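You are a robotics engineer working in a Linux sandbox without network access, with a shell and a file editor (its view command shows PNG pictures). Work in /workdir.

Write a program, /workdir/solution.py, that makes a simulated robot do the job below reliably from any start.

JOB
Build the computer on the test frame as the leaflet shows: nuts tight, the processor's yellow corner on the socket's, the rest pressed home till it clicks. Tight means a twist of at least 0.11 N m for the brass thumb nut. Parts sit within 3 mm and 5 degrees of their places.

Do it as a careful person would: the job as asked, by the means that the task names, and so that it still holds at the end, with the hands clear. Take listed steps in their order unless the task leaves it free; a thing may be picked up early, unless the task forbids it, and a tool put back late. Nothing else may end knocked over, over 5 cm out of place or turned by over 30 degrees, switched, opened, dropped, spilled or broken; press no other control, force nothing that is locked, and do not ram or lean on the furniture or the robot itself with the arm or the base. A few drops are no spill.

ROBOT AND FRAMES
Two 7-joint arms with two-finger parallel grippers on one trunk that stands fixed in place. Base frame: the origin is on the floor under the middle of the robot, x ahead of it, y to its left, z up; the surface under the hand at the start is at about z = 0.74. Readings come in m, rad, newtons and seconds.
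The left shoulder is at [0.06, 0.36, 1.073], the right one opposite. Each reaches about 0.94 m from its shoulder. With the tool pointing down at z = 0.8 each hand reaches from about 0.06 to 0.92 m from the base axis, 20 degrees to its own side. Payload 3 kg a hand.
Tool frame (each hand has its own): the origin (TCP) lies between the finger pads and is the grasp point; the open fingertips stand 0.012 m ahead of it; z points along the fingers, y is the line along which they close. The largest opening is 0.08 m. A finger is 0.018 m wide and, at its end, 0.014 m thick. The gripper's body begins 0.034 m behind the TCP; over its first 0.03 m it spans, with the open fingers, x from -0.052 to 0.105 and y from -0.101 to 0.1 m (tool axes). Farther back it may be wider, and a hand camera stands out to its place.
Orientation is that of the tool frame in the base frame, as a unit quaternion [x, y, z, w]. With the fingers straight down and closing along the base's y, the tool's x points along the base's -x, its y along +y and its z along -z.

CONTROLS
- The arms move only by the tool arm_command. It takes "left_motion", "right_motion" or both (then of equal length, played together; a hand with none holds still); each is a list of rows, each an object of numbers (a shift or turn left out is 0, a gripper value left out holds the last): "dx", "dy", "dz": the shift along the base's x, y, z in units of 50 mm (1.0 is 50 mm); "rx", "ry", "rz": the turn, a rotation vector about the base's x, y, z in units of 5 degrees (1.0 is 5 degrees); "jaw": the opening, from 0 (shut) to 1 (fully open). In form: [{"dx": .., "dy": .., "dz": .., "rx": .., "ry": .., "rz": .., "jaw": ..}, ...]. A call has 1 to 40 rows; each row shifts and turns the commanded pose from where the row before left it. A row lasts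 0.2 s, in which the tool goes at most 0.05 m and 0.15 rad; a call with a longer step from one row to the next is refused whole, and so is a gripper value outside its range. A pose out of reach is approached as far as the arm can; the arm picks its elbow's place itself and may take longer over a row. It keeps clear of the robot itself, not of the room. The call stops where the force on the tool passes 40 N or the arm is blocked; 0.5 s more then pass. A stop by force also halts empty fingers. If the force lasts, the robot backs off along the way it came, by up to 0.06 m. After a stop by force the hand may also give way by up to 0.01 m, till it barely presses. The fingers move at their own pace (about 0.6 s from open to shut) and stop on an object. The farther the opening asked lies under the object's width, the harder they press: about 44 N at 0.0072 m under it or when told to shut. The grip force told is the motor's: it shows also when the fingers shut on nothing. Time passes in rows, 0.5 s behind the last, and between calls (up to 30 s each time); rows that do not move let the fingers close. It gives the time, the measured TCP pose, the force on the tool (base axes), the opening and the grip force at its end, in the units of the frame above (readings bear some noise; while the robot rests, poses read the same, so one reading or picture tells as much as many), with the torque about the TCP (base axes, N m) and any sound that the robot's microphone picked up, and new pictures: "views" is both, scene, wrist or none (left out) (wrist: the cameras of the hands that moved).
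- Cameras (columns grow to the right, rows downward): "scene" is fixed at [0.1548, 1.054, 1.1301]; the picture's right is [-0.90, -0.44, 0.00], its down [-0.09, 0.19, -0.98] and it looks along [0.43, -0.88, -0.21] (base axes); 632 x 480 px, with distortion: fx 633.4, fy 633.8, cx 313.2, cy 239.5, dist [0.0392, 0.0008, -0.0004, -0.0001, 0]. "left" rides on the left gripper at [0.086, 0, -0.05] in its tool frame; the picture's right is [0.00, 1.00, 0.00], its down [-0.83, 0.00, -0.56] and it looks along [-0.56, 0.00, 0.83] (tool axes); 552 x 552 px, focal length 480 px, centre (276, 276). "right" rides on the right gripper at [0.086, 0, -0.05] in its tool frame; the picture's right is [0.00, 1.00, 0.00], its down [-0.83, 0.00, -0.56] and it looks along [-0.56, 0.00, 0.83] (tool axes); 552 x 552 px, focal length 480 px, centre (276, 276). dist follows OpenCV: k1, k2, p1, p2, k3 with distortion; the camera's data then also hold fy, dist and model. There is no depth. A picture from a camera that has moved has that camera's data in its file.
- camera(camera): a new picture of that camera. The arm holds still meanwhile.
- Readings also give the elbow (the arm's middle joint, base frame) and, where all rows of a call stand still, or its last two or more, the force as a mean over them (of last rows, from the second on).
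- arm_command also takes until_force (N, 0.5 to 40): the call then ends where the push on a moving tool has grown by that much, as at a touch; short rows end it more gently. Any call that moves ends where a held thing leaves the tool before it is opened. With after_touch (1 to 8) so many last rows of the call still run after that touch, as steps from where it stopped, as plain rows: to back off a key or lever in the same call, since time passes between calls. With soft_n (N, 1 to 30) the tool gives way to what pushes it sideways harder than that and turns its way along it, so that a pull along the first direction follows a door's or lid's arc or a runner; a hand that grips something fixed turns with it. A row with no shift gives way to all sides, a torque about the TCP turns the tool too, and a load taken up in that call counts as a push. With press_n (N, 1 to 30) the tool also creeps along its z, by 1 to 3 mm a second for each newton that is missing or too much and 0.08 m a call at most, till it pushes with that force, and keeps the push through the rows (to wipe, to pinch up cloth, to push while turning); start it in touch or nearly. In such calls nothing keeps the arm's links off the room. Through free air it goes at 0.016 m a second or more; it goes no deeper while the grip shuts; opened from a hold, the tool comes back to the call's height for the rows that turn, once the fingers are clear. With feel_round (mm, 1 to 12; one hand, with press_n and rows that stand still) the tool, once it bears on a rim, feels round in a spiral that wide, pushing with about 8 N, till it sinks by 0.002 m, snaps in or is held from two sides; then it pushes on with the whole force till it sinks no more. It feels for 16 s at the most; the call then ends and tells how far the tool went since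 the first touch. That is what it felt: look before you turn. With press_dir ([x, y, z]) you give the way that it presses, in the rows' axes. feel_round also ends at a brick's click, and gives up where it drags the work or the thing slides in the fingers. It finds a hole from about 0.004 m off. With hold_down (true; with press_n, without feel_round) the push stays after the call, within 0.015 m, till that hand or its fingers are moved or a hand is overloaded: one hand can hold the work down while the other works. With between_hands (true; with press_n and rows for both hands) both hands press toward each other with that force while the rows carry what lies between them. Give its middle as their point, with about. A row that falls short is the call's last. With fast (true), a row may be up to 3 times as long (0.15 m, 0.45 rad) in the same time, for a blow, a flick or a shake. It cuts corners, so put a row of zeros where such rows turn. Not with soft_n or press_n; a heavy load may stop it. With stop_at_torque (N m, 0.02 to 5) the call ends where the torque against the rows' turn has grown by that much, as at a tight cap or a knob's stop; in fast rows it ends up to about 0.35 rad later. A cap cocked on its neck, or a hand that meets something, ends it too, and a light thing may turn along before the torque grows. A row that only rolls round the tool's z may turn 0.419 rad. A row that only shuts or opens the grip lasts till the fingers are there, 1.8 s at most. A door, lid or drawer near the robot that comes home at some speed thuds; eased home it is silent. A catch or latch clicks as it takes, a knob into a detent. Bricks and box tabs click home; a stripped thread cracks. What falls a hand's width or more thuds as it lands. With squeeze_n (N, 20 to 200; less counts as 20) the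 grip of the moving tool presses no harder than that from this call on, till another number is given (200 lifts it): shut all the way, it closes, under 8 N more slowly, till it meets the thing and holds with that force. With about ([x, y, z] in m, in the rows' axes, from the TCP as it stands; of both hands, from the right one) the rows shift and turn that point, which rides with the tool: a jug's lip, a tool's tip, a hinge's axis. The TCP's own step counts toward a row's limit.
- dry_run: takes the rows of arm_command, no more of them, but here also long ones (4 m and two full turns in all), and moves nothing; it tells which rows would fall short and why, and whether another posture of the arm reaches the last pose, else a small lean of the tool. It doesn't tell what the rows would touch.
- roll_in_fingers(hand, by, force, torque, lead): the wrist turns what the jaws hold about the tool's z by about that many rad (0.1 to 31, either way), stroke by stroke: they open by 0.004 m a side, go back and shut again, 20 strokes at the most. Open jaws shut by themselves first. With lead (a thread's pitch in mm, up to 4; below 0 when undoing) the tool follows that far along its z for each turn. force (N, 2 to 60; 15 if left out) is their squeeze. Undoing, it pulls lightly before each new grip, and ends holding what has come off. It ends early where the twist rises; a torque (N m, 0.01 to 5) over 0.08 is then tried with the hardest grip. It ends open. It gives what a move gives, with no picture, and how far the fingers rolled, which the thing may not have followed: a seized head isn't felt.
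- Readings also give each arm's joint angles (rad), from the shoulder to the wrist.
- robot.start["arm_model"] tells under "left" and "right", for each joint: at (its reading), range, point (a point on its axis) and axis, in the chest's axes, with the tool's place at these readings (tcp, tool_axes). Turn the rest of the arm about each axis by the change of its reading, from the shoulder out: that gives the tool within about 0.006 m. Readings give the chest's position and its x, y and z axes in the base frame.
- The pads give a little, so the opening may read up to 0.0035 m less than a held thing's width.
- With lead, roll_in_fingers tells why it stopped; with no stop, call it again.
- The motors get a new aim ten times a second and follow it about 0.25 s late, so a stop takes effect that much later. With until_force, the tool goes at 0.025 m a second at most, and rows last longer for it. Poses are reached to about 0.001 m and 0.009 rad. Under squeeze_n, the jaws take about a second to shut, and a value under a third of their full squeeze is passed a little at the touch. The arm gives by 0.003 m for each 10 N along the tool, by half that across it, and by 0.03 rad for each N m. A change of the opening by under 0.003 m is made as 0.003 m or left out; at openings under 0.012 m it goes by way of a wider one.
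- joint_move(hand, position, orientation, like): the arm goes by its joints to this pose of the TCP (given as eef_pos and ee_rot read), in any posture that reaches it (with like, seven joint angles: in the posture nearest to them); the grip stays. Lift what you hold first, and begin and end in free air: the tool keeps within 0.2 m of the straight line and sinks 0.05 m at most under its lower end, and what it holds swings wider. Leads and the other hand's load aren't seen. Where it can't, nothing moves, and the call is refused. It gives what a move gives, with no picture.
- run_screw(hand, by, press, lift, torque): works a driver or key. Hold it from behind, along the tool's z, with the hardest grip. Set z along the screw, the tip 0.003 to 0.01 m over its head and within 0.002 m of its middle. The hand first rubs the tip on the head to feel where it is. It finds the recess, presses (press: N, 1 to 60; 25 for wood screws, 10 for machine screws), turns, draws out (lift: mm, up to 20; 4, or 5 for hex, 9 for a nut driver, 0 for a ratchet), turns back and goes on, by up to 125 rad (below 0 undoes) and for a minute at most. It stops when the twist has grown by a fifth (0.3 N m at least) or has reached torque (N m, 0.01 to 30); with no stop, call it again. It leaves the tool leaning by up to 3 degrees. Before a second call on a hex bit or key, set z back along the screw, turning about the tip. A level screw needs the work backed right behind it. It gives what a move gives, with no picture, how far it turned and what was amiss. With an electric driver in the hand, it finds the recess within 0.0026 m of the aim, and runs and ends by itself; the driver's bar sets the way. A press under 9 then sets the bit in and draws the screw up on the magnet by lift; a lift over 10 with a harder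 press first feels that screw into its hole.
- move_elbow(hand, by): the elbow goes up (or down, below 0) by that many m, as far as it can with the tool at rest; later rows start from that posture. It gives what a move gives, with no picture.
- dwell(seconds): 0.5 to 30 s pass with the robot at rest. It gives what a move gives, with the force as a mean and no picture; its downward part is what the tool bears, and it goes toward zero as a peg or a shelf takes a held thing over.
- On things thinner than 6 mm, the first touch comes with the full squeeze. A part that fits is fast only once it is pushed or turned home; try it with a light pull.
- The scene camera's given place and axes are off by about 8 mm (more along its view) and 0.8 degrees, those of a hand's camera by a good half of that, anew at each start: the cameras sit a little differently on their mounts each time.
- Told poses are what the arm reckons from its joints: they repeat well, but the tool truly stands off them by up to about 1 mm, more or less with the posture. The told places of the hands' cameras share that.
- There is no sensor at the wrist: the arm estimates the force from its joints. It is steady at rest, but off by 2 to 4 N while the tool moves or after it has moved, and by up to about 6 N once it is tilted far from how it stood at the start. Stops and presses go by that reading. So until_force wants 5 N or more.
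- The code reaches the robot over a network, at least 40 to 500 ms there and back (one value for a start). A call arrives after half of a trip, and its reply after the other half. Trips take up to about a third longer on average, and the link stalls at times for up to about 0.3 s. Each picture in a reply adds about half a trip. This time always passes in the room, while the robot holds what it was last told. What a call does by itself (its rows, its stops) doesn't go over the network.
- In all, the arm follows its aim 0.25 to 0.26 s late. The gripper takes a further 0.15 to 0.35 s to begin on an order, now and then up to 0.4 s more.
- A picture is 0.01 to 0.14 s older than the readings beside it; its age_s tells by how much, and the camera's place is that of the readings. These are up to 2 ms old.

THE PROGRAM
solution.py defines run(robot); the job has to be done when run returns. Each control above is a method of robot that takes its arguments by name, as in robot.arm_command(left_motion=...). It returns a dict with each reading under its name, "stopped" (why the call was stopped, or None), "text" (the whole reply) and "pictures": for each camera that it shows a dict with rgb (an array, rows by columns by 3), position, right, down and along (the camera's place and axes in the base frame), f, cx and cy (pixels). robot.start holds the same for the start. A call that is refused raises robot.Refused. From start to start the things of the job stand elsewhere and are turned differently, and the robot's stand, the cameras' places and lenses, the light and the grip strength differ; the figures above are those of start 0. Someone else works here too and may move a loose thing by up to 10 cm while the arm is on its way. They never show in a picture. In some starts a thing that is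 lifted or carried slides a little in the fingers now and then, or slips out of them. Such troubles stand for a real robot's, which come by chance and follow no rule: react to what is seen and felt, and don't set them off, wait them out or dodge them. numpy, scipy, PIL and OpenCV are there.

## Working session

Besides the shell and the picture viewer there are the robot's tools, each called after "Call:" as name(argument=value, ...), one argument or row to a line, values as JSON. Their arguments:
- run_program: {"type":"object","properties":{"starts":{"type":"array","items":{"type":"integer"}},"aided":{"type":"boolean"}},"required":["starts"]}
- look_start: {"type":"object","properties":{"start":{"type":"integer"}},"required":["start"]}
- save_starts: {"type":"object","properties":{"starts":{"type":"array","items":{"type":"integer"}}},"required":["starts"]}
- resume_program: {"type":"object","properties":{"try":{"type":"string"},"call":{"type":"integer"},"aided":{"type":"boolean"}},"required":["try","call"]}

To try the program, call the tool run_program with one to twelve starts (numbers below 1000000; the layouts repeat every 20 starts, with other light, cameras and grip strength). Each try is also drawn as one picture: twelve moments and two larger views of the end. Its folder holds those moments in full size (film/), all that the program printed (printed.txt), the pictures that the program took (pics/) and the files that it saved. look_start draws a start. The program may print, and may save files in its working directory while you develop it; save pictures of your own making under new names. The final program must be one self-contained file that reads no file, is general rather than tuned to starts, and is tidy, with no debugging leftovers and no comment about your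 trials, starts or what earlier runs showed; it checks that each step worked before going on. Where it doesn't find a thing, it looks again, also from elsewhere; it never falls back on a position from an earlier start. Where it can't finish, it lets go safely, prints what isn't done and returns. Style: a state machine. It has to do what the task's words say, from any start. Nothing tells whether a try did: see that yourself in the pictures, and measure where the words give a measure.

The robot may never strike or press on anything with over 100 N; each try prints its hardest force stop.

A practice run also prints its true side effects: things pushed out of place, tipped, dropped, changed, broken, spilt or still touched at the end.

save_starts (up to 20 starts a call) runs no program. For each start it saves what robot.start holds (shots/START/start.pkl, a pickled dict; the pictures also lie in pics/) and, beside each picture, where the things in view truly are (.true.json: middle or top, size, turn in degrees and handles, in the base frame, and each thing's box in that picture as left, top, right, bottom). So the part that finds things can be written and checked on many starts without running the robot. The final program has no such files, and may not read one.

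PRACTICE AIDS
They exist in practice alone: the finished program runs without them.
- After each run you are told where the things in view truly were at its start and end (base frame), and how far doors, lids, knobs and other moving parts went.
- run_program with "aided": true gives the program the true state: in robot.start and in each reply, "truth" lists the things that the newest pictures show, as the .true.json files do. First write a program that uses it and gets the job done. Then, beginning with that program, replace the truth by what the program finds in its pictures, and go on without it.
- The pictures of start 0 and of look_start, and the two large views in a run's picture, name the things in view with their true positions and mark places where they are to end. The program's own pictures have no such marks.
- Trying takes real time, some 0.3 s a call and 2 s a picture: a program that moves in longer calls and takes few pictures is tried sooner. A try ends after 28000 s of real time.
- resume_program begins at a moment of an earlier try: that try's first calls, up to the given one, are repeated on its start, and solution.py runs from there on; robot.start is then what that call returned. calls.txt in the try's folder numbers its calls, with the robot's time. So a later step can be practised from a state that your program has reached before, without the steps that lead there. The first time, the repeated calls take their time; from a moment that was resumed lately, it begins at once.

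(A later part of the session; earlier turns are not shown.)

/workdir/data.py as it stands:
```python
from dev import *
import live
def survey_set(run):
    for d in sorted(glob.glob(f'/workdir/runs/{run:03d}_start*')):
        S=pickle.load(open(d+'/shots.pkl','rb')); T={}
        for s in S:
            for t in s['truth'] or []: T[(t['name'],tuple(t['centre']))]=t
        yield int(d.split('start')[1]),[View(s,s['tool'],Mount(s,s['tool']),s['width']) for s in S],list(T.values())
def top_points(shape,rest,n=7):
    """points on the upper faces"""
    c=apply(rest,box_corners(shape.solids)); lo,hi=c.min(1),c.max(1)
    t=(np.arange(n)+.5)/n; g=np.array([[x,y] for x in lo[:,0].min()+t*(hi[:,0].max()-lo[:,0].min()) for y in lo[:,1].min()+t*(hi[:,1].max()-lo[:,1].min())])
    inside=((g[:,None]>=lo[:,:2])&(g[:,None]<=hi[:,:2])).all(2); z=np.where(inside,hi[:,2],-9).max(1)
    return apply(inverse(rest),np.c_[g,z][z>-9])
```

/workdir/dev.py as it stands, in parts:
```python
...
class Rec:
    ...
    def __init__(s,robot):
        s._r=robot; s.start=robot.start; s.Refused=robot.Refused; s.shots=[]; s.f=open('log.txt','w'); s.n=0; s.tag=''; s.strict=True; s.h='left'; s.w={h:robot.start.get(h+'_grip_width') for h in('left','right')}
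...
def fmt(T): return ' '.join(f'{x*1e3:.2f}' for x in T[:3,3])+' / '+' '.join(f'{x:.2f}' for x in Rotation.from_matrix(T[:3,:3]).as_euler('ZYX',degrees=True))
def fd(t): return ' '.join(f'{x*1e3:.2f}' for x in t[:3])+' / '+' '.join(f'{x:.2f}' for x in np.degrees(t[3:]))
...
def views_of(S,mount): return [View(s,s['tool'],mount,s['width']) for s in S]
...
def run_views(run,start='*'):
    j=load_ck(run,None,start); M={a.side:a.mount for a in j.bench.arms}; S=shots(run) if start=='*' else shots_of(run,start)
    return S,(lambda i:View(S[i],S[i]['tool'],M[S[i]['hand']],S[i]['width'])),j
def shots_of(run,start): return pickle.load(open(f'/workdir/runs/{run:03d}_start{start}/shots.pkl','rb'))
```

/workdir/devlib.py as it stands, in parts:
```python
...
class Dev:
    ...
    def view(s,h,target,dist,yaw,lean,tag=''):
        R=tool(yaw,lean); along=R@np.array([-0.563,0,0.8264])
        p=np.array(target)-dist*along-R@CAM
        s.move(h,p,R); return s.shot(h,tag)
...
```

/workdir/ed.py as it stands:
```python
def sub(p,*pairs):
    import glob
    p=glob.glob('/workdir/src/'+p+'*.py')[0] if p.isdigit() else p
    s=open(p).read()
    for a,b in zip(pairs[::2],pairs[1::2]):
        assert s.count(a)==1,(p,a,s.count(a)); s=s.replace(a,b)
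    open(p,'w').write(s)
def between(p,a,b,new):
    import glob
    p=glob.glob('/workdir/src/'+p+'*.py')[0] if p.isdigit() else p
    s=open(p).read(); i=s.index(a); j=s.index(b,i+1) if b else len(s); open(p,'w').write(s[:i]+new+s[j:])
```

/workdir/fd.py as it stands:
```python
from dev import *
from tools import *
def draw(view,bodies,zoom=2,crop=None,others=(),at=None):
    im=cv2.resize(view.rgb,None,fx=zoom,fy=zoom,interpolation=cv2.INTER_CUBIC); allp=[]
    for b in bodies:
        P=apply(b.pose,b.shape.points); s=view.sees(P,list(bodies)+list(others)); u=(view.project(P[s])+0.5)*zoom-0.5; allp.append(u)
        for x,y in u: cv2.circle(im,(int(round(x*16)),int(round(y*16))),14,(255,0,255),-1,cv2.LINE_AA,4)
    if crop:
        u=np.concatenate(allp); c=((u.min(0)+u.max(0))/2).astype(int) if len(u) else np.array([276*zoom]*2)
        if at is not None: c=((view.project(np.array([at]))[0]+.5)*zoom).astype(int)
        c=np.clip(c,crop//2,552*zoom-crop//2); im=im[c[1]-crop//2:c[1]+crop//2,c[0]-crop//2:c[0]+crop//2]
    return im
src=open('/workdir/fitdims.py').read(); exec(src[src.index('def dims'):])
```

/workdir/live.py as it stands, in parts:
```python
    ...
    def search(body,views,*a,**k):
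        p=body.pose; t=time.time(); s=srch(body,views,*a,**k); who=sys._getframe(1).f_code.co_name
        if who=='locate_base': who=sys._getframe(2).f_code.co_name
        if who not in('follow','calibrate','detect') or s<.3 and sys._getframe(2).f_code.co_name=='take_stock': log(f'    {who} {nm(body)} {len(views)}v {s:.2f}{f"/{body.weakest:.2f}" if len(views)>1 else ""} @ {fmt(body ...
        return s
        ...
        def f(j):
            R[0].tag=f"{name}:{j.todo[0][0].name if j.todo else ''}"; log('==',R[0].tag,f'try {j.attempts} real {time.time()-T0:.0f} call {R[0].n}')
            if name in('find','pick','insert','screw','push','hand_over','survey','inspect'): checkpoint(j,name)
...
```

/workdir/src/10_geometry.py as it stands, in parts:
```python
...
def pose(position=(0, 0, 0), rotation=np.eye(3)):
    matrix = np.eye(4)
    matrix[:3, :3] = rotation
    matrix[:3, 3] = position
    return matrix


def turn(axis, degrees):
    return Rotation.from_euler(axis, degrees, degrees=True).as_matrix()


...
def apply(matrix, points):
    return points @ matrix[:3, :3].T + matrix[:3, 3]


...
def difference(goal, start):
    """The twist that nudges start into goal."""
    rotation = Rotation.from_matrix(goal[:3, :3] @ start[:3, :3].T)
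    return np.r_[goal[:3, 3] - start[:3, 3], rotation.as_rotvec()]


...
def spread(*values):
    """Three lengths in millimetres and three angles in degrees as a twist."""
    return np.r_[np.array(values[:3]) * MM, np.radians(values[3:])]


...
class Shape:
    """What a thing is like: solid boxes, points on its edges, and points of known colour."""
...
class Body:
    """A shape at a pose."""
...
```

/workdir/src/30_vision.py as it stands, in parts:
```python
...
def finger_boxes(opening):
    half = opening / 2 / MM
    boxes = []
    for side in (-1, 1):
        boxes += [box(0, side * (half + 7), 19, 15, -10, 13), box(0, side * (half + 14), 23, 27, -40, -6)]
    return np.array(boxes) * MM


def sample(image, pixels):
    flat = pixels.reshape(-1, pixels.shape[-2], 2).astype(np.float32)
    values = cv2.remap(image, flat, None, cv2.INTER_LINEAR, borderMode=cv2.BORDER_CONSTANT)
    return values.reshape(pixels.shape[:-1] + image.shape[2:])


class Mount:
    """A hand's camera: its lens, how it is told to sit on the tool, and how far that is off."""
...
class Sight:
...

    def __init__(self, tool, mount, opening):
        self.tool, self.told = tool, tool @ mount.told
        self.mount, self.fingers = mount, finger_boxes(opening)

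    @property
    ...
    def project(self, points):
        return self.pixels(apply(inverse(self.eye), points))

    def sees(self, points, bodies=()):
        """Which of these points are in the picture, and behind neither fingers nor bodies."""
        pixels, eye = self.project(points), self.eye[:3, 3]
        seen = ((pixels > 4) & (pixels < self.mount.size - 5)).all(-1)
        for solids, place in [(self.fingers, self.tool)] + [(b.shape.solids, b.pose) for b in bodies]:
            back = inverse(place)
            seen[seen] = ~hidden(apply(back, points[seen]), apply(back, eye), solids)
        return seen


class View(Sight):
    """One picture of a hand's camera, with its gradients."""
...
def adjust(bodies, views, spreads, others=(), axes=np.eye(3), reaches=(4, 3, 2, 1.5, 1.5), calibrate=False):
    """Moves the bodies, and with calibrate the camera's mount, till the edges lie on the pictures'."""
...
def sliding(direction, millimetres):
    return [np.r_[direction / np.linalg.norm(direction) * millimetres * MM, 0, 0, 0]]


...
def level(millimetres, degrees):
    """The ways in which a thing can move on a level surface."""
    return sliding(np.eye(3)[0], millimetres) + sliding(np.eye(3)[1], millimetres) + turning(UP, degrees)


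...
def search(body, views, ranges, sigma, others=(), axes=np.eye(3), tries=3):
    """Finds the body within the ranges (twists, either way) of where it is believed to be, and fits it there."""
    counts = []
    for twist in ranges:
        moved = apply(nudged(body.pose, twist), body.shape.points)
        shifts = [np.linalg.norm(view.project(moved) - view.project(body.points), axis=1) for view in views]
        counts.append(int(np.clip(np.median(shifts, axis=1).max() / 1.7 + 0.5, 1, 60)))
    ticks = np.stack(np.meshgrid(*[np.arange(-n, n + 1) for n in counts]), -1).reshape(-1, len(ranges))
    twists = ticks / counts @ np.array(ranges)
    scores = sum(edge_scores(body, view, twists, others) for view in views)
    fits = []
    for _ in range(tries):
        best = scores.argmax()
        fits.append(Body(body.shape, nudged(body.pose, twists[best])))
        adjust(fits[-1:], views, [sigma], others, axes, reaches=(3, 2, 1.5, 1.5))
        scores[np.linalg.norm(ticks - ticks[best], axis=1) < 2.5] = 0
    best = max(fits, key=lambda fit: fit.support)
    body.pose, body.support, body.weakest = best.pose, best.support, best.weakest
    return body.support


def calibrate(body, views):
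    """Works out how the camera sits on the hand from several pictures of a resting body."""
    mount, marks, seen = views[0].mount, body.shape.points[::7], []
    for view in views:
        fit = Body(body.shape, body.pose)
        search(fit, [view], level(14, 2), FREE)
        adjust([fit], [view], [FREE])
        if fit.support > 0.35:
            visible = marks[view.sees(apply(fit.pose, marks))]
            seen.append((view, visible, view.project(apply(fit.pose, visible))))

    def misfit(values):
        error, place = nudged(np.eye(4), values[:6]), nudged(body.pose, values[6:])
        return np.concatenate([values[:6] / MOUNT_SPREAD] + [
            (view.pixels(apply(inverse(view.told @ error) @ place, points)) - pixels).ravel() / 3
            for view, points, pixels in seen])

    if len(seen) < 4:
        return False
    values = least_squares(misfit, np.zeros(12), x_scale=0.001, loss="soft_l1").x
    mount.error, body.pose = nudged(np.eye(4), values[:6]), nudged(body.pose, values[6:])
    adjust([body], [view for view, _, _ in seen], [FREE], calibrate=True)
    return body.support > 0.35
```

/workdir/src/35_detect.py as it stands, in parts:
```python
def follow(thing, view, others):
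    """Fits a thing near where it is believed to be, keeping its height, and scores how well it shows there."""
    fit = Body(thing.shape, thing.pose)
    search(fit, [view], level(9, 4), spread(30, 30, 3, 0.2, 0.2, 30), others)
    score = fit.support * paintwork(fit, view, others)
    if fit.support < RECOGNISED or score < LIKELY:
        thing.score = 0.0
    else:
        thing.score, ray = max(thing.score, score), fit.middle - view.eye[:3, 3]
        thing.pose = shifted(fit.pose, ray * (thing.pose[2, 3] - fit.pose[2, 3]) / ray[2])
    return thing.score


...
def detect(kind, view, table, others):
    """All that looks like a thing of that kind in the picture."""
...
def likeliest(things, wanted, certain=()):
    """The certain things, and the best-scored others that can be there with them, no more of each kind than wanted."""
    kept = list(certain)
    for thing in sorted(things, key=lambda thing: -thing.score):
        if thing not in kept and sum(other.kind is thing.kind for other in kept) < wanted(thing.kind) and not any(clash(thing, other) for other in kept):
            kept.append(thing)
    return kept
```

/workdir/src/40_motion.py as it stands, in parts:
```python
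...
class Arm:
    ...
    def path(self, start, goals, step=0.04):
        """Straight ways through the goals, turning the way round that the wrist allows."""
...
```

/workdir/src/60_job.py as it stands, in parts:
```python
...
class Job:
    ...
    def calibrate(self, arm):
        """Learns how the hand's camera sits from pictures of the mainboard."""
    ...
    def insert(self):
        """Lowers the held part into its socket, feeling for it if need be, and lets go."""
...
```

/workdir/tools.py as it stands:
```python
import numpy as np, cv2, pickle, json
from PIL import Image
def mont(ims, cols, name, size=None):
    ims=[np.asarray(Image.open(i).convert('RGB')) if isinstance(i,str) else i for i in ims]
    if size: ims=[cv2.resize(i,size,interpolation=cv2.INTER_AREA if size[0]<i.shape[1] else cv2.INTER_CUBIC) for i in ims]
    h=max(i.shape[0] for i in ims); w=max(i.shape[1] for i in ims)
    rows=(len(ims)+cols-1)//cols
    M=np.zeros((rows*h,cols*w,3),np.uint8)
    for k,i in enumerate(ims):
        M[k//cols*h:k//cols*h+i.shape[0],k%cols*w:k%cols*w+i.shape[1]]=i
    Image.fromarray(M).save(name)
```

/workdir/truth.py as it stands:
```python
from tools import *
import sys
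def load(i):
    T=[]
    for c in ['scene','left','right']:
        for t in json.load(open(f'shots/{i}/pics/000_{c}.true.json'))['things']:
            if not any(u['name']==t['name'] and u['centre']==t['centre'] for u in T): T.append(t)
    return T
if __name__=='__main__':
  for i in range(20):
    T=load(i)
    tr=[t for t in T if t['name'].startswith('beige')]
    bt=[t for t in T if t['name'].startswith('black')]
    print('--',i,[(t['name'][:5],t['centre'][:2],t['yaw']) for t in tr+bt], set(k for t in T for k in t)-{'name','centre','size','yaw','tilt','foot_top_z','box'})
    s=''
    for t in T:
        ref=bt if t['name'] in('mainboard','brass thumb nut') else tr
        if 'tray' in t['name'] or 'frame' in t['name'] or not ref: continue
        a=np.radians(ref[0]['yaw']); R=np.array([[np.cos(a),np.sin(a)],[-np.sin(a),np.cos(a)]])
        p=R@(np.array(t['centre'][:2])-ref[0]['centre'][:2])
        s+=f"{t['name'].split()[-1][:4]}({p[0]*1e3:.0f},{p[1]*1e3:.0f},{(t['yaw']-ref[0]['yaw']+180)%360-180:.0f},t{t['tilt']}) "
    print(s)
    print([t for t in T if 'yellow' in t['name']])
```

```bash
cd /workdir && grep -v "arm_ motion" runs/028_start34/log.txt | grep -v "every row is in reach" | cut -c1-230; grep "out of reach" runs/028_start34/log.txt | sed -E 's/F \[.*w / /' | cut -c1-260
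```

```text
    True goal 0.42 -0.4 0.98 90 stretch 0.419 q [0.12, -0.45, -0.24, 2.78, -0.15, 0.81, -1.57] ['right_elbow: [-0.0041, -0.387, 1.3919]']
    True goal 0.42 -0.4 0.87 90 stretch 0.385 q [0.16, -0.12, -0.29, 2.85, -0.09, 0.41, -1.62] ['right_elbow: [0.1041, -0.377, 1.3961]']
    True goal 0.36 -0.4 0.87 90 stretch 0.302 q [0.08, -0.29, -0.28, 3.03, -0.21, 0.4, -1.57] ['right_elbow: [0.047, -0.3842, 1.398]']
    True goal 0.33 -0.4 0.87 90 stretch 0.260 q [-1.01, -0.73, 1.23, 3.03, 1.12, 0.77, -2.44] ['right_elbow: [0.0249, -0.158, 1.3268]']
#9 dry right hand would fall short: row 2 (row 2: joint 4 at its end (1 is at the shoulder); short by 0.008 m and 0.0 rad; another posture of the arm reaches the last 
    False goal 0.31 -0.4 0.87 90 stretch 0.232 q [-1.12, -1.35, 1.49, 3.03, 1.47, 1.35, -2.59] ['right_elbow: [0.001, -0.0481, 1.149]']
#11 dry right hand would fall short: row 1, 2, 3 (row 1: joint 4 at its end (1 is at the shoulder); short by 0.008 m and 0.0 rad; another posture of the arm reaches the
    False goal 0.29 -0.4 0.87 90 stretch 0.204 q [-1.13, -1.62, 1.57, 3.03, 1.57, 1.62, -2.6] ['right_elbow: [0.0012, -0.0392, 1.0579]']
#13 dry right hand would fall short: row 1, 2, 3, 4, 5 (row 1: joint 4 at its end (1 is at the shoulder); short by 0.009 m and 0.0 rad; another posture of the arm reach
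    False goal 0.27 -0.4 0.87 90 stretch 0.177 q [-1.14, -1.63, 1.57, 3.03, 1.57, 1.63, -2.6] ['right_elbow: [0.0021, -0.0391, 1.0549]']
    True goal 0.42 -0.4 0.87 90 stretch 0.385 q [-1.46, -1.41, 1.56, 2.71, 1.49, 1.44, -2.6] ['right_elbow: [0.1081, -0.0409, 1.124]']
    True goal 0.42 -0.4 1.03 90 stretch 0.451 q [-1.47, -1.4, 1.1, 2.6, 1.08, 1.66, -2.56] ['right_elbow: [0.1031, -0.049, 1.164]']
#19 t=19 r join sition=[0.41964999999999997, -0.40005, 1.0296500000000002] like=[0.11090166018149368, -1.4, 0.0, 2.597, 0.0, 1.66, -2.564] tation=[-0.7071067811865475, 0.7071067811865477, 0.0, 0.0] | 419.5 -399.9 1029.4 ypr 90.1 -
    True goal 0.31 -0.4 1.03 90 stretch 0.330 q [-0.55, -1.06, 0.39, 2.96, 0.36, 1.22, -2.05] ['right_elbow: [-0.127, -0.2099, 1.2951]']
#22 dry right hand would fall short: row 4, 5 (row 4: joint 2, 4 at its end (1 is at the shoulder); short by 0.03 m and 0.0 rad; another posture of the arm reaches the 
    False goal 0.31 -0.4 0.83 90 stretch 0.236 q [-1.15, -1.72, 1.44, 3.04, 1.46, 1.74, -2.62] ['right_elbow: [0.006, -0.04, 1.036]']
#24 dry right hand would fall short: row 3 (row 3: joint 2, 4 at its end (1 is at the shoulder); short by 0.009 m and 0.0 rad; another posture of the arm reaches the la
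    False goal 0.31 -0.4 0.83 90 stretch 0.236 q [-1.15, -1.72, 1.52, 3.03, 1.54, 1.73, -2.61] ['right_elbow: [0.007, -0.041, 1.0291]']
#26 dry right hand would fall short: row 1 (row 1: joint 2, 4 at its end (1 is at the shoulder); short by 0.008 m and 0.017 rad; another posture of the arm reaches the 
    False goal 0.31 -0.4 0.87 90 stretch 0.232 q [-1.14, -1.72, 1.56, 3.03, 1.57, 1.73, -2.6] ['right_elbow: [0.004, -0.0421, 1.026]']
#28 dry right hand would fall short: row 1 (row 1: joint 2, 4 at its end (1 is at the shoulder); short by 0.012 m and 0.0 rad; another posture of the arm reaches the la
    False goal 0.31 -0.15 0.87 90 stretch 0.335 q [-1.04, -1.72, 1.56, 3.03, 1.57, 1.73, -2.5] ['right_elbow: [-0.0259, -0.0479, 1.0261]']
#30 dry right hand would fall short: row 7 (row 7: the arm would meet the other arm; short by 0.011 m and 0.0 rad; another posture of the arm reaches the last pose)
    False goal 0.42 -0.15 0.98 90 stretch 0.490 q [-0.96, -1.4, 1.29, 2.52, 1.24, 1.59, -1.94] ['right_elbow: [-0.052, -0.0629, 1.1511]']
    True goal 0.42 -0.4 0.98 -90 stretch 0.419 q [-1.47, -1.45, 1.23, 2.65, 1.21, 1.63, 0.56] ['right_elbow: [0.1072, -0.0429, 1.1378]']
#34 t=36 r join sition=[0.4204, -0.4004, 0.9803999999999999] like=[0.11236090069380877, -1.452, 0.0, 2.651, 0.0, 1.627, 0.557] tation=[0.7071067811865475, 0.7071067811865477, 0.0, 0.0] | 420.1 -400.4 980.2 ypr -90.0 -0.1 0.1 F [-0
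    True goal 0.42 -0.4 0.87 -90 stretch 0.385 q [-0.58, -0.13, 0.5, 2.84, 0.15, 0.42, 1.36] ['right_elbow: [0.1079, -0.343, 1.3959]']
    True goal 0.36 -0.4 0.87 -90 stretch 0.302 q [-0.47, -0.3, 0.44, 3.02, 0.32, 0.42, 1.23] ['right_elbow: [0.0551, -0.3181, 1.3969]']
    True goal 0.33 -0.4 0.87 -90 stretch 0.260 q [-1.0, -0.71, 1.21, 3.03, 1.1, 0.75, 0.72] ['right_elbow: [0.0261, -0.1639, 1.3318]']
#41 dry right hand would fall short: row 3 (row 3: joint 4 at its end (1 is at the shoulder); short by 0.005 m and 0.0 rad; another posture of the arm reaches the last 
    False goal 0.31 -0.4 0.87 -90 stretch 0.232 q [-1.13, -1.64, 1.57, 3.04, 1.57, 1.63, 0.55] ['right_elbow: [0.001, -0.0401, 1.052]']
#43 dry right hand would fall short: row 1, 2, 3 (row 1: joint 4 at its end (1 is at the shoulder); short by 0.008 m and 0.0 rad; another posture of the arm reaches the
    False goal 0.29 -0.4 0.87 -90 stretch 0.204 q [-1.15, -1.63, 1.57, 3.03, 1.56, 1.65, 0.54] ['right_elbow: [0.0051, -0.0391, 1.0532]']
#45 dry right hand would fall short: row 1, 2, 3, 4, 5 (row 1: joint 4 at its end (1 is at the shoulder); short by 0.009 m and 0.0 rad; another posture of the arm reach
    False goal 0.27 -0.4 0.87 -90 stretch 0.177 q [-1.14, -1.64, 1.57, 3.03, 1.57, 1.64, 0.54] ['right_elbow: [0.004, -0.039, 1.0519]']
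    True goal 0.42 -0.4 0.87 -90 stretch 0.385 q [-1.46, -1.43, 1.56, 2.71, 1.5, 1.45, 0.54] ['right_elbow: [0.108, -0.0401, 1.118]']
    True goal 0.42 -0.4 1.03 -90 stretch 0.451 q [-1.48, -1.41, 1.1, 2.59, 1.08, 1.67, 0.57] ['right_elbow: [0.1061, -0.0492, 1.16]']
#51 t=51 r join sition=[0.42015, -0.4, 1.0302] like=[0.1103220290604169, -1.414, 0.0, 2.592, 0.0, 1.674, 0.574] tation=[0.7071067811865475, 0.7071067811865477, 0.0, 0.0] | 420.5 -400.5 1029.7 ypr -89.8 0.1 -0.2 F [-0.4, -0.2, -0.4
    True goal 0.31 -0.4 1.03 -90 stretch 0.330 q [-0.45, -1.03, 0.3, 2.97, 0.28, 1.19, 1.18] ['right_elbow: [-0.138, -0.2379, 1.3031]']
#54 dry right hand would fall short: row 4, 5 (row 4: joint 2, 4 at its end (1 is at the shoulder); short by 0.039 m and 0.0 rad; another posture of the arm reaches the
    False goal 0.31 -0.4 0.83 -90 stretch 0.236 q [-1.15, -1.72, 1.4, 3.03, 1.42, 1.74, 0.53] ['right_elbow: [0.0058, -0.04, 1.04]']
#56 dry right hand would fall short: row 3 (row 3: joint 2, 4 at its end (1 is at the shoulder); short by 0.011 m and 0.0 rad; another posture of the arm reaches the la
    False goal 0.31 -0.4 0.83 -90 stretch 0.236 q [-1.14, -1.72, 1.49, 3.03, 1.51, 1.73, 0.53] ['right_elbow: [0.0061, -0.041, 1.032]']
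#58 dry right hand would fall short: row 1 (row 1: joint 2, 4 at its end (1 is at the shoulder); short by 0.011 m and 0.0 rad; another posture of the arm reaches the la
    False goal 0.31 -0.4 0.87 -90 stretch 0.232 q [-1.14, -1.72, 1.54, 3.04, 1.55, 1.73, 0.54] ['right_elbow: [0.0039, -0.042, 1.027]']
#60 dry right hand would fall short: row 1, 3 (row 1: joint 2, 4 at its end (1 is at the shoulder); short by 0.012 m and 0.0 rad; another posture of the arm reaches the
    False goal 0.31 -0.15 0.87 -90 stretch 0.335 q [-1.05, -1.72, 1.54, 3.04, 1.55, 1.73, 0.63] ['right_elbow: [-0.0241, -0.048, 1.027]']
#62 dry right hand would fall short: row 7 (row 7: the arm would meet the other arm; short by 0.013 m and 0.0 rad; another posture of the arm reaches the last pose)
    False goal 0.42 -0.15 0.98 -90 stretch 0.490 q [-0.96, -1.4, 1.29, 2.52, 1.24, 1.59, 1.21] ['right_elbow: [-0.0511, -0.0631, 1.151]']
    True goal 0.42 -0.4 0.98 0 stretch 0.419 q [-1.26, -1.0, 1.15, 2.7, 0.96, 1.23, -0.84] ['right_elbow: [0.057, -0.1012, 1.2721]']
#66 t=66 r join sition=[0.41979999999999995, -0.3997, 0.9798] like=[0.10888612250053023, -1.002, 0.0, 2.697, 0.0, 1.229, -0.841] tation=[0.0, 1.0, 0.0, 0.0] | 420.0 -399.9 979.7 ypr 0.1 0.1 0.0 F [-0.4, -1.6, -0.6] T [0.14, 0.06, 
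    True goal 0.42 -0.4 0.87 0 stretch 0.385 q [-0.49, -0.12, 0.41, 2.84, 0.12, 0.42, -0.2] ['right_elbow: [0.107, -0.348, 1.3962]']
    True goal 0.36 -0.4 0.87 0 stretch 0.302 q [-0.4, -0.3, 0.35, 3.03, 0.26, 0.41, -0.3] ['right_elbow: [0.054, -0.3271, 1.3981]']
    True goal 0.33 -0.4 0.87 0 stretch 0.260 q [-1.0, -0.72, 1.23, 3.03, 1.12, 0.76, -0.85] ['right_elbow: [0.0251, -0.1598, 1.329]']
#73 dry right hand would fall short: row 2 (row 2: joint 4 at its end (1 is at the shoulder); short by 0.008 m and 0.0 rad; another posture of the arm reaches the last 
    False goal 0.31 -0.4 0.87 0 stretch 0.232 q [-1.12, -1.36, 1.49, 3.03, 1.47, 1.36, -1.01] ['right_elbow: [0.002, -0.0471, 1.1459]']
#75 dry right hand would fall short: row 1, 2, 3 (row 1: joint 4 at its end (1 is at the shoulder); short by 0.008 m and 0.0 rad; another posture of the arm reaches the
    False goal 0.29 -0.4 0.87 0 stretch 0.204 q [-1.13, -1.62, 1.57, 3.04, 1.57, 1.62, -1.02] ['right_elbow: [0.0011, -0.039, 1.0571]']
#77 dry right hand would fall short: row 1, 2, 3, 4, 5 (row 1: joint 4 at its end (1 is at the shoulder); short by 0.008 m and 0.0 rad; another posture of the arm reach
    False goal 0.27 -0.4 0.87 0 stretch 0.177 q [-1.14, -1.63, 1.57, 3.03, 1.57, 1.63, -1.02] ['right_elbow: [0.0032, -0.0391, 1.0549]']
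    True goal 0.42 -0.4 0.87 0 stretch 0.385 q [-1.46, -1.41, 1.56, 2.71, 1.48, 1.44, -1.03] ['right_elbow: [0.1091, -0.0411, 1.1241]']
    True goal 0.42 -0.4 1.03 0 stretch 0.451 q [-1.47, -1.4, 1.1, 2.6, 1.08, 1.66, -1.0] ['right_elbow: [0.103, -0.049, 1.162]']
#83 t=80 r join sition=[0.41969999999999996, -0.4, 1.0300500000000001] like=[0.11059612635481245, -1.405, 0.0, 2.595, 0.0, 1.663, -0.997] tation=[0.0, 1.0, 0.0, 0.0] | 419.7 -400.3 1029.8 ypr -0.2 0.0 0.1 F [0.0, -1.3, -0.8] T [0.
    True goal 0.31 -0.4 1.03 0 stretch 0.330 q [-0.51, -1.04, 0.36, 2.96, 0.33, 1.21, -0.45] ['right_elbow: [-0.13, -0.22, 1.2991]']
#86 dry right hand would fall short: row 4, 5 (row 4: joint 2, 4 at its end (1 is at the shoulder); short by 0.03 m and 0.0 rad; another posture of the arm reaches the 
    False goal 0.31 -0.4 0.83 0 stretch 0.236 q [-1.15, -1.72, 1.44, 3.03, 1.46, 1.73, -1.04] ['right_elbow: [0.0061, -0.0399, 1.0359]']
#88 dry right hand would fall short: row 3 (row 3: joint 2, 4 at its end (1 is at the shoulder); short by 0.009 m and 0.0 rad; another posture of the arm reaches the la
    False goal 0.31 -0.4 0.83 0 stretch 0.236 q [-1.14, -1.72, 1.52, 3.03, 1.53, 1.73, -1.04] ['right_elbow: [0.005, -0.041, 1.0291]']
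#90 dry right hand would fall short: row 1 (row 1: joint 2, 4 at its end (1 is at the shoulder); short by 0.008 m and 0.017 rad; another posture of the arm reaches the 
    False goal 0.31 -0.4 0.87 0 stretch 0.232 q [-1.14, -1.72, 1.56, 3.03, 1.57, 1.73, -1.03] ['right_elbow: [0.0049, -0.042, 1.026]']
#92 dry right hand would fall short: row 1 (row 1: joint 2, 4 at its end (1 is at the shoulder); short by 0.012 m and 0.0 rad; another posture of the arm reaches the la
    False goal 0.31 -0.15 0.87 0 stretch 0.335 q [-1.05, -1.72, 1.56, 3.03, 1.57, 1.73, -0.94] ['right_elbow: [-0.024, -0.048, 1.025]']
#94 dry right hand would fall short: row 7 (row 7: the arm would meet the other arm; short by 0.012 m and 0.0 rad; another posture of the arm reaches the last pose)
    False goal 0.42 -0.15 0.98 0 stretch 0.490 q [-0.96, -1.39, 1.29, 2.52, 1.24, 1.59, -0.37] ['right_elbow: [-0.0521, -0.0639, 1.1519]']
#10 t=11 r arm_ motion=3 | 317.7 -400.0 870.4 ypr 90.2 0.2 -0.2  2: joint 4 at its end (1 is at the shoulder); short by 0.008 m and 0.0 rad)
#12 t=12 r arm_ motion=4 | 315.8 -400.0 870.1 ypr 90.1 0.1 0.1  1: joint 4 at its end (1 is at the shoulder); short by 0.008 m and 0.0 rad)
#14 t=13 r arm_ motion=6 | 315.8 -400.0 870.3 ypr 90.1 -0.1 0.1  1: joint 4 at its end (1 is at the shoulder); short by 0.009 m and 0.0 rad)
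#23 t=22 r arm_ motion=6 | 312.0 -400.2 900.7 ypr 90.1 -0.1 -0.1  4: joint 2, 4 at its end (1 is at the shoulder); short by 0.03 m and 0.0 rad)
#25 t=24 r arm_ motion=9 | 313.2 -401.2 883.4 ypr 90.2 -0.1 0.4  3: joint 2, 4 at its end (1 is at the shoulder); short by 0.009 m and 0.0 rad)
#27 t=25 r arm_ motion=2 | 314.0 -400.4 877.0 ypr 90.2 -0.0 0.3  1: joint 2, 4 at its end (1 is at the shoulder); short by 0.008 m and 0.017 rad)
#29 t=26 r arm_ motion=8 | 315.4 -376.1 876.0 ypr 89.6 0.2 0.8  1: joint 2, 4 at its end (1 is at the shoulder); short by 0.012 m and 0.0 rad)
#31 t=28 r arm_ motion=8 | 416.1 -159.2 976.0 ypr 90.2 -0.2 -0.0  7: the arm would meet the other arm; short by 0.011 m and 0.0 rad)
#42 t=43 r arm_ motion=4 | 315.4 -401.1 870.0 ypr -90.0 -0.4 -0.1  3: joint 4 at its end (1 is at the shoulder); short by 0.005 m and 0.0 rad)
#44 t=44 r arm_ motion=4 | 314.6 -400.4 869.7 ypr -90.1 0.3 -0.6  1: joint 4 at its end (1 is at the shoulder); short by 0.008 m and 0.0 rad)
#46 t=45 r arm_ motion=6 | 314.0 -400.4 869.9 ypr -90.2 0.2 -0.5  1: joint 4 at its end (1 is at the shoulder); short by 0.009 m and 0.0 rad)
#55 t=55 r arm_ motion=6 | 311.0 -399.6 909.9 ypr -89.9 -0.0 0.2  4: joint 2, 4 at its end (1 is at the shoulder); short by 0.039 m and 0.0 rad)
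#57 t=56 r arm_ motion=9 | 312.9 -400.1 890.1 ypr -90.0 -0.2 -0.3  3: joint 2, 4 at its end (1 is at the shoulder); short by 0.011 m and 0.0 rad)
#59 t=57 r arm_ motion=2 | 314.1 -400.3 880.6 ypr -90.0 0.0 -0.3  1: joint 2, 4 at its end (1 is at the shoulder); short by 0.011 m and 0.0 rad)
#61 t=58 r arm_ motion=8 | 315.2 -376.6 879.6 ypr -90.2 0.1 -0.7  1: joint 2, 4 at its end (1 is at the shoulder); short by 0.012 m and 0.0 rad)
#63 t=60 r arm_ motion=8 | 415.8 -160.9 974.6 ypr -90.3 0.2 -0.3  7: the arm would meet the other arm; short by 0.013 m and 0.0 rad)
#74 t=72 r arm_ motion=3 | 318.0 -400.4 870.0 ypr -0.3 -0.2 -0.3  2: joint 4 at its end (1 is at the shoulder); short by 0.008 m and 0.0 rad)
#76 t=73 r arm_ motion=4 | 315.8 -399.8 869.7 ypr -0.3 -0.1 0.0  1: joint 4 at its end (1 is at the shoulder); short by 0.008 m and 0.0 rad)
#78 t=74 r arm_ motion=6 | 315.9 -400.2 870.0 ypr -0.3 0.0 0.1  1: joint 4 at its end (1 is at the shoulder); short by 0.008 m and 0.0 rad)
#87 t=83 r arm_ motion=6 | 312.0 -400.5 900.6 ypr 0.2 0.2 -0.1  4: joint 2, 4 at its end (1 is at the shoulder); short by 0.03 m and 0.0 rad)
#89 t=84 r arm_ motion=9 | 313.2 -400.2 883.8 ypr 0.2 0.6 0.0  3: joint 2, 4 at its end (1 is at the shoulder); short by 0.009 m and 0.0 rad)
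#91 t=85 r arm_ motion=2 | 314.2 -400.2 876.7 ypr 0.2 0.6 0.0  1: joint 2, 4 at its end (1 is at the shoulder); short by 0.008 m and 0.017 rad)
#93 t=86 r arm_ motion=8 | 316.3 -377.1 875.8 ypr 0.2 0.6 -0.1  1: joint 2, 4 at its end (1 is at the shoulder); short by 0.012 m and 0.0 rad)
#95 t=88 r arm_ motion=8 | 415.1 -159.8 976.1 ypr -0.1 0.3 0.3  7: the arm would meet the other arm; short by 0.012 m and 0.0 rad)
```

```bash
cd /workdir && cat > tmp/e.py <<'E'
import sys; sys.path.insert(0,'/workdir')
from ed import *
sub('30','''    def __init__(self, tool, mount, opening):
        self.tool, self.told = tool, tool @ mount.told
        self.mount, self.fingers = mount, finger_boxes(opening)
''','''    def __init__(self, tool, mount, opening, load=None):
        self.tool, self.told = tool, tool @ mount.told
        self.mount, self.fingers, self.load = mount, finger_boxes(opening), load
''',
'''"""Which of these points are in the picture, and behind neither fingers nor bodies."""''','''"""Which of these points are in the picture, and not behind the fingers, their load or the bodies."""''',
'''[(b.shape.solids, b.pose) for b in bodies]:''','''[(b.shape.solids, b.pose) for b in (self.load, *bodies) if b]:''',
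'''np.median(shifts, axis=1).max() / 1.7 + 0.5, 1, 60)))''','''np.median(shifts, axis=1).max() / 1.7 + 0.7, 0, 60)))''',
'''twists = ticks / counts @ np.array(ranges)''','''twists = ticks / np.maximum(counts, 1) @ np.array(ranges)''',
'''    for view in views:
        fit = Body(body.shape, body.pose)
        search(fit, [view], level(14, 2), FREE)
''','''    for view in views:
        fit, ray = Body(body.shape, body.pose), body.middle - view.eye[:3, 3]
        if np.linalg.norm(ray) > 0.19:
            search(fit, [view], level(14, 1.5) + sliding(ray, 14), FREE)
''','''        adjust([fit], [view], [FREE])
        if fit.support > 0.35:
''','''            adjust([fit], [view], [FREE])
        if fit.support > 0.42:
''',
'''    adjust([body], [view for view, _, _ in seen], [FREE], calibrate=True)
    return body.support > 0.35''','''    adjust([body], views, [FREE], calibrate=True)
    return body.support > 0.45''')
sub('35','''    fit = Body(thing.shape, thing.pose)
    search(fit, [view], level(9, 4), spread(30, 30, 3, 0.2, 0.2, 30), others)
''','''    fit, ray = Body(thing.shape, thing.pose), thing.middle - view.eye[:3, 3]
    search(fit, [view], level(9, 3) + sliding(ray, 7), spread(30, 30, 10, 0.4, 0.4, 30), others)
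''')
E
python3 tmp/e.py; cat > tmp/a.py <<'E'
import sys; sys.path.insert(0,'/workdir')
from data import *
from fd import draw,mont
S=shots_of(27,24)
for idx in (list(range(17,24)),list(range(33,40))):
    m=Mount(S[idx[0]],S[idx[0]]['tool']); V=views_of([S[i] for i in idx],m); t=time.time()
    b=Body(BOARD.shape,pose([.3762,.1698,.7543],turn('z',-173))); print(calibrate(b,V),b.support,b.weakest,fmt(b.pose),fd(difference(m.error,np.eye(4))),time.time()-t)
ims=[]
for st in (20,24,27,30):
    S=shots_of(27,st)
    for i,s in enumerate(S[:22]):
        v=View(s,s['tool'],Mount(s,s['tool']),s['width'])
        if s['tool'][2,3]>1.1 and v.eye[0,2]>.45:
            t=time.time(); f=likeliest(detect(LEAFLET,v,.74,[]),lambda k:1); print(st,i,[(fmt(x.pose),round(x.score,2)) for x in f],time.time()-t)
            ims.append(draw(v,f,zoom=.9))
mont(ims[:8],4,'tmp/a.png')
E
python3 tmp/a.py
```

```text
True 0.60590370354932 0.4763974664751878 380.22 165.20 755.05 / -172.74 0.06 -0.07 -3.08 1.16 6.57 / -0.25 -0.22 -0.32 15.277000188827515
True 0.6198684366393207 0.5310165024482051 379.56 165.13 754.08 / -172.83 0.01 -0.01 0.64 2.45 -3.00 / -0.35 -0.61 -0.29 16.42760992050171
20 3 [('918.74 -12.76 872.90 / -89.08 0.02 62.96', np.float64(0.4))] 0.6399986743927002
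20 14 [('898.70 -11.72 872.90 / -89.01 -0.12 62.46', np.float64(0.35))] 0.711306095123291
24 8 [('648.20 -108.99 872.90 / -93.70 0.24 62.49', np.float64(0.38))] 0.6597762107849121
24 9 [('648.48 -105.45 872.90 / -93.88 0.11 62.28', np.float64(0.45))] 0.6620702743530273
27 3 [('697.57 -32.32 872.90 / -89.69 0.15 62.55', np.float64(0.36))] 0.7867693901062012
27 4 [('691.89 69.81 872.90 / -89.70 0.40 62.87', np.float64(0.31))] 0.6324591636657715
27 15 [('692.41 -30.75 872.90 / -89.75 -0.05 62.59', np.float64(0.35))] 0.7720293998718262
30 3 [('678.36 120.50 872.90 / -86.15 0.21 63.43', np.float64(0.36))] 0.8461458683013916
30 4 [('698.63 15.27 872.90 / -86.52 0.32 62.13', np.float64(0.5))] 0.7275428771972656
30 15 [('698.02 15.74 872.90 / -86.64 -0.32 62.94', np.float64(0.34))] 0.7181038856506348
```

View /workdir/tmp/a.png

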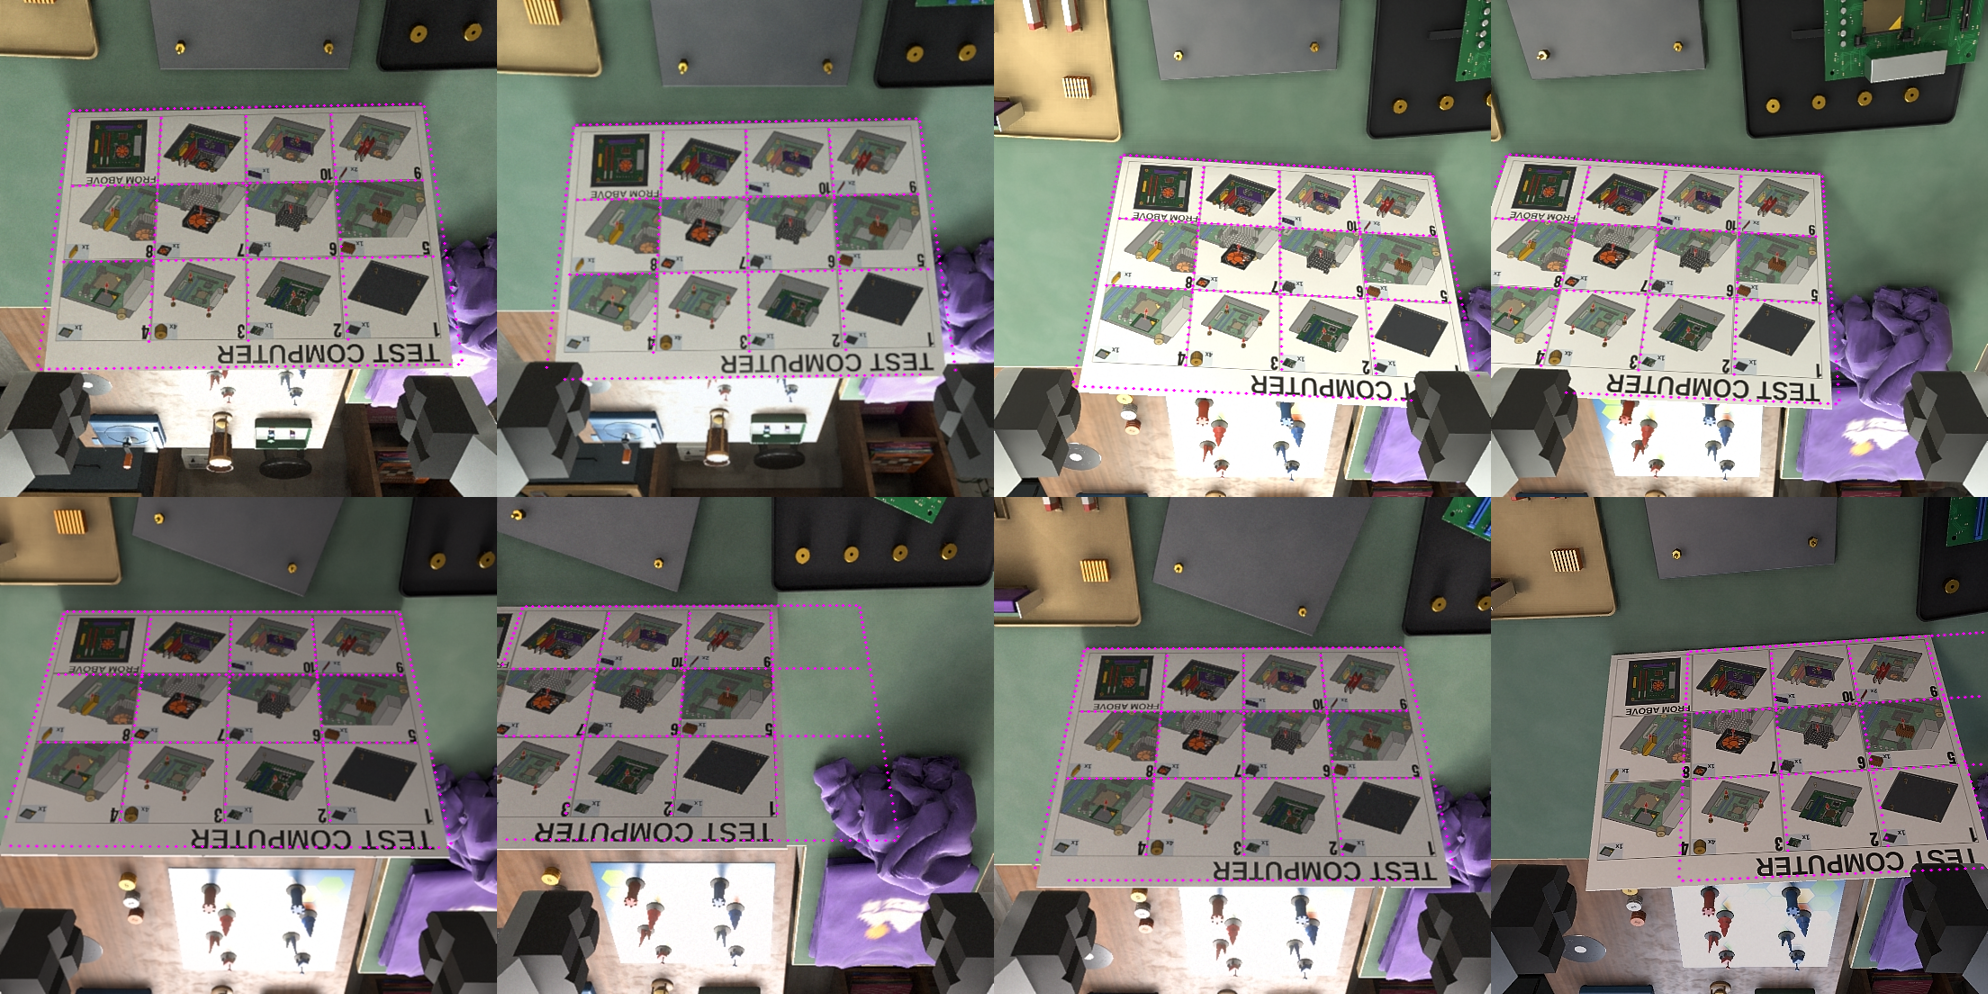

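```bash
cd /workdir && python3 - <<'E'
from truth import load
for i in range(20):
    T=load(i); L=[t for t in T if 'leaflet' in t['name']]; F=[t for t in T if 'frame' in t['name']]
    print(i,[(t['centre'],t['size'],t['yaw'],t['tilt']) for t in L],[(t['centre'][:2],t['yaw']) for t in F])
E
cat > tmp/a.py <<'E'
import sys; sys.path.insert(0,'/workdir')
from data import *
from fd import draw,mont
ims=[]
sheet=box(0,0,420,297,-3,0); O=Shape([sheet],rim(sheet),8)
for st,i in ((20,14),(27,15),(30,15)):
    S,V,j=run_views(27,st); v=V(i); f=likeliest(detect(LEAFLET,v,.74,[]),lambda k:1)[0]
    b=Body(O,f.pose); adjust([b],[v],[FREE],reaches=(14,12,10,8,6,4,3,2,1.5)); print(fmt(f.pose),fmt(b.pose),b.support,apply(b.pose,np.array([[0,-.1485,0],[0,.1485,0]])))
    g=np.stack(np.meshgrid(np.arange(-220,220.1,.5),np.arange(160,-160.1,-.5)),-1)*MM; P=apply(b.pose,np.dstack([g,g[...,:1]*0]))
    im=sample(v.rgb,v.project(P)); ims.append(np.ascontiguousarray(im))
    gr=im.mean(2); 
    cx=np.median(gr[100:600],axis=0); cy=np.median(gr[:,40:-40],axis=1)
    from scipy.signal import find_peaks
    print('x',find_peaks(-cx,prominence=4)[0]*.5-220,'y',160-find_peaks(-cy,prominence=4)[0]*.5)
mont(ims,2,'tmp/a.png')
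E
python3 tmp/a.py
```

```text
0 [] [([0.691, -0.006], -180.0)]
1 [] [([0.445, -0.163], -89.0)]
2 [] [([0.588, 0.04], -161.0)]
3 [] [([0.483, -0.066], -78.0)]
4 [([0.683, -0.115, 0.873], [0.42, 0.193, 0.265], -94.0, 0)] [([0.365, -0.16], -177.0)]
5 [([0.717, -0.098, 0.873], [0.42, 0.193, 0.265], -90.0, 0)] [([0.417, -0.122], 169.0)]
6 [] [([0.41, -0.159], -82.0)]
7 [([0.715, -0.037, 0.873], [0.42, 0.193, 0.265], -90.0, 0)] [([0.468, -0.014], -109.0)]
8 [] [([0.382, -0.173], -91.0)]
9 [] [([0.443, -0.018], 77.0)]
10 [([0.723, 0.019, 0.873], [0.42, 0.193, 0.265], -86.0, 0)] [([0.429, -0.025], -86.0)]
11 [] [([0.505, 0.023], -91.0)]
12 [([0.717, -0.037, 0.873], [0.42, 0.193, 0.265], -92.0, 0)] [([0.458, -0.004], -76.0)]
13 [([0.699, -0.173, 0.873], [0.42, 0.193, 0.265], -92.0, 0)] [([0.394, -0.174], -92.0)]
14 [([0.672, -0.1, 0.873], [0.42, 0.193, 0.265], -91.0, 0)] [([0.391, -0.12], 172.0)]
15 [] [([0.456, -0.113], -92.0)]
16 [] [([0.639, -0.02], 172.0)]
17 [] [([0.457, -0.007], -72.0)]
18 [([0.697, -0.175, 0.873], [0.42, 0.193, 0.265], -100.0, 0)] [([0.386, -0.166], -87.0)]
19 [] [([0.447, -0.103], -81.0)]
916.55 -14.93 872.90 / -88.59 0.05 63.41 918.09 -11.42 872.80 / -89.20 -1.00 61.48 0.5248766934142073 [[ 0.84722922 -0.01467081  0.74233396]
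 [ 0.98894987 -0.00816891  1.0032592 ]]
x [-199.5 -144.5 -126.5 -122.5 -121.  -100.5  -55.5  -45.   -24.     1.5
   56.5   78.   102.   104.5  124.   132.   159.5  201. ] y [ 146.   123.    71.5   36.5  -44.   -92.  -140.5 -150.5]
687.94 61.85 872.90 / -89.79 -0.11 62.65 700.38 60.14 864.17 / -91.28 -3.78 58.28 0.37100839090749893 [[0.62213248 0.05356826 0.73812578]
 [0.77862988 0.06670507 0.99020709]]
x [-107.5  -52.5  -34.   -28.5  -23.    -8.    -2.    49.5   69.5   95.
  139.   155.   195.5  203.5  216. ] y [ 143.   134.    76.    71.5   33.   -11.5  -25.5  -48.   -98.  -114.
 -141.  -150.5]
696.43 18.18 872.90 / -86.40 -0.28 63.05 700.20 18.24 872.12 / -86.46 -0.40 61.15 0.5546391818824877 [[0.62873748 0.01291867 0.74205123]
 [0.77165651 0.02355397 1.00218589]]
x [-201.5 -146.  -128.  -122.5 -119.5 -115.5 -101.5  -90.5  -57.5  -44.
  -31.5  -25.5    0.    45.5   49.    54.    56.5  101.5  117.5  123.5
  144.5  160.5  201. ] y [ 157.   151.   146.   140.   139.   131.   124.   112.    73.    37.5
   36.   -22.5  -49.5  -58.5  -68.5  -92.  -109.  -110.5 -141.  -150.5]
```

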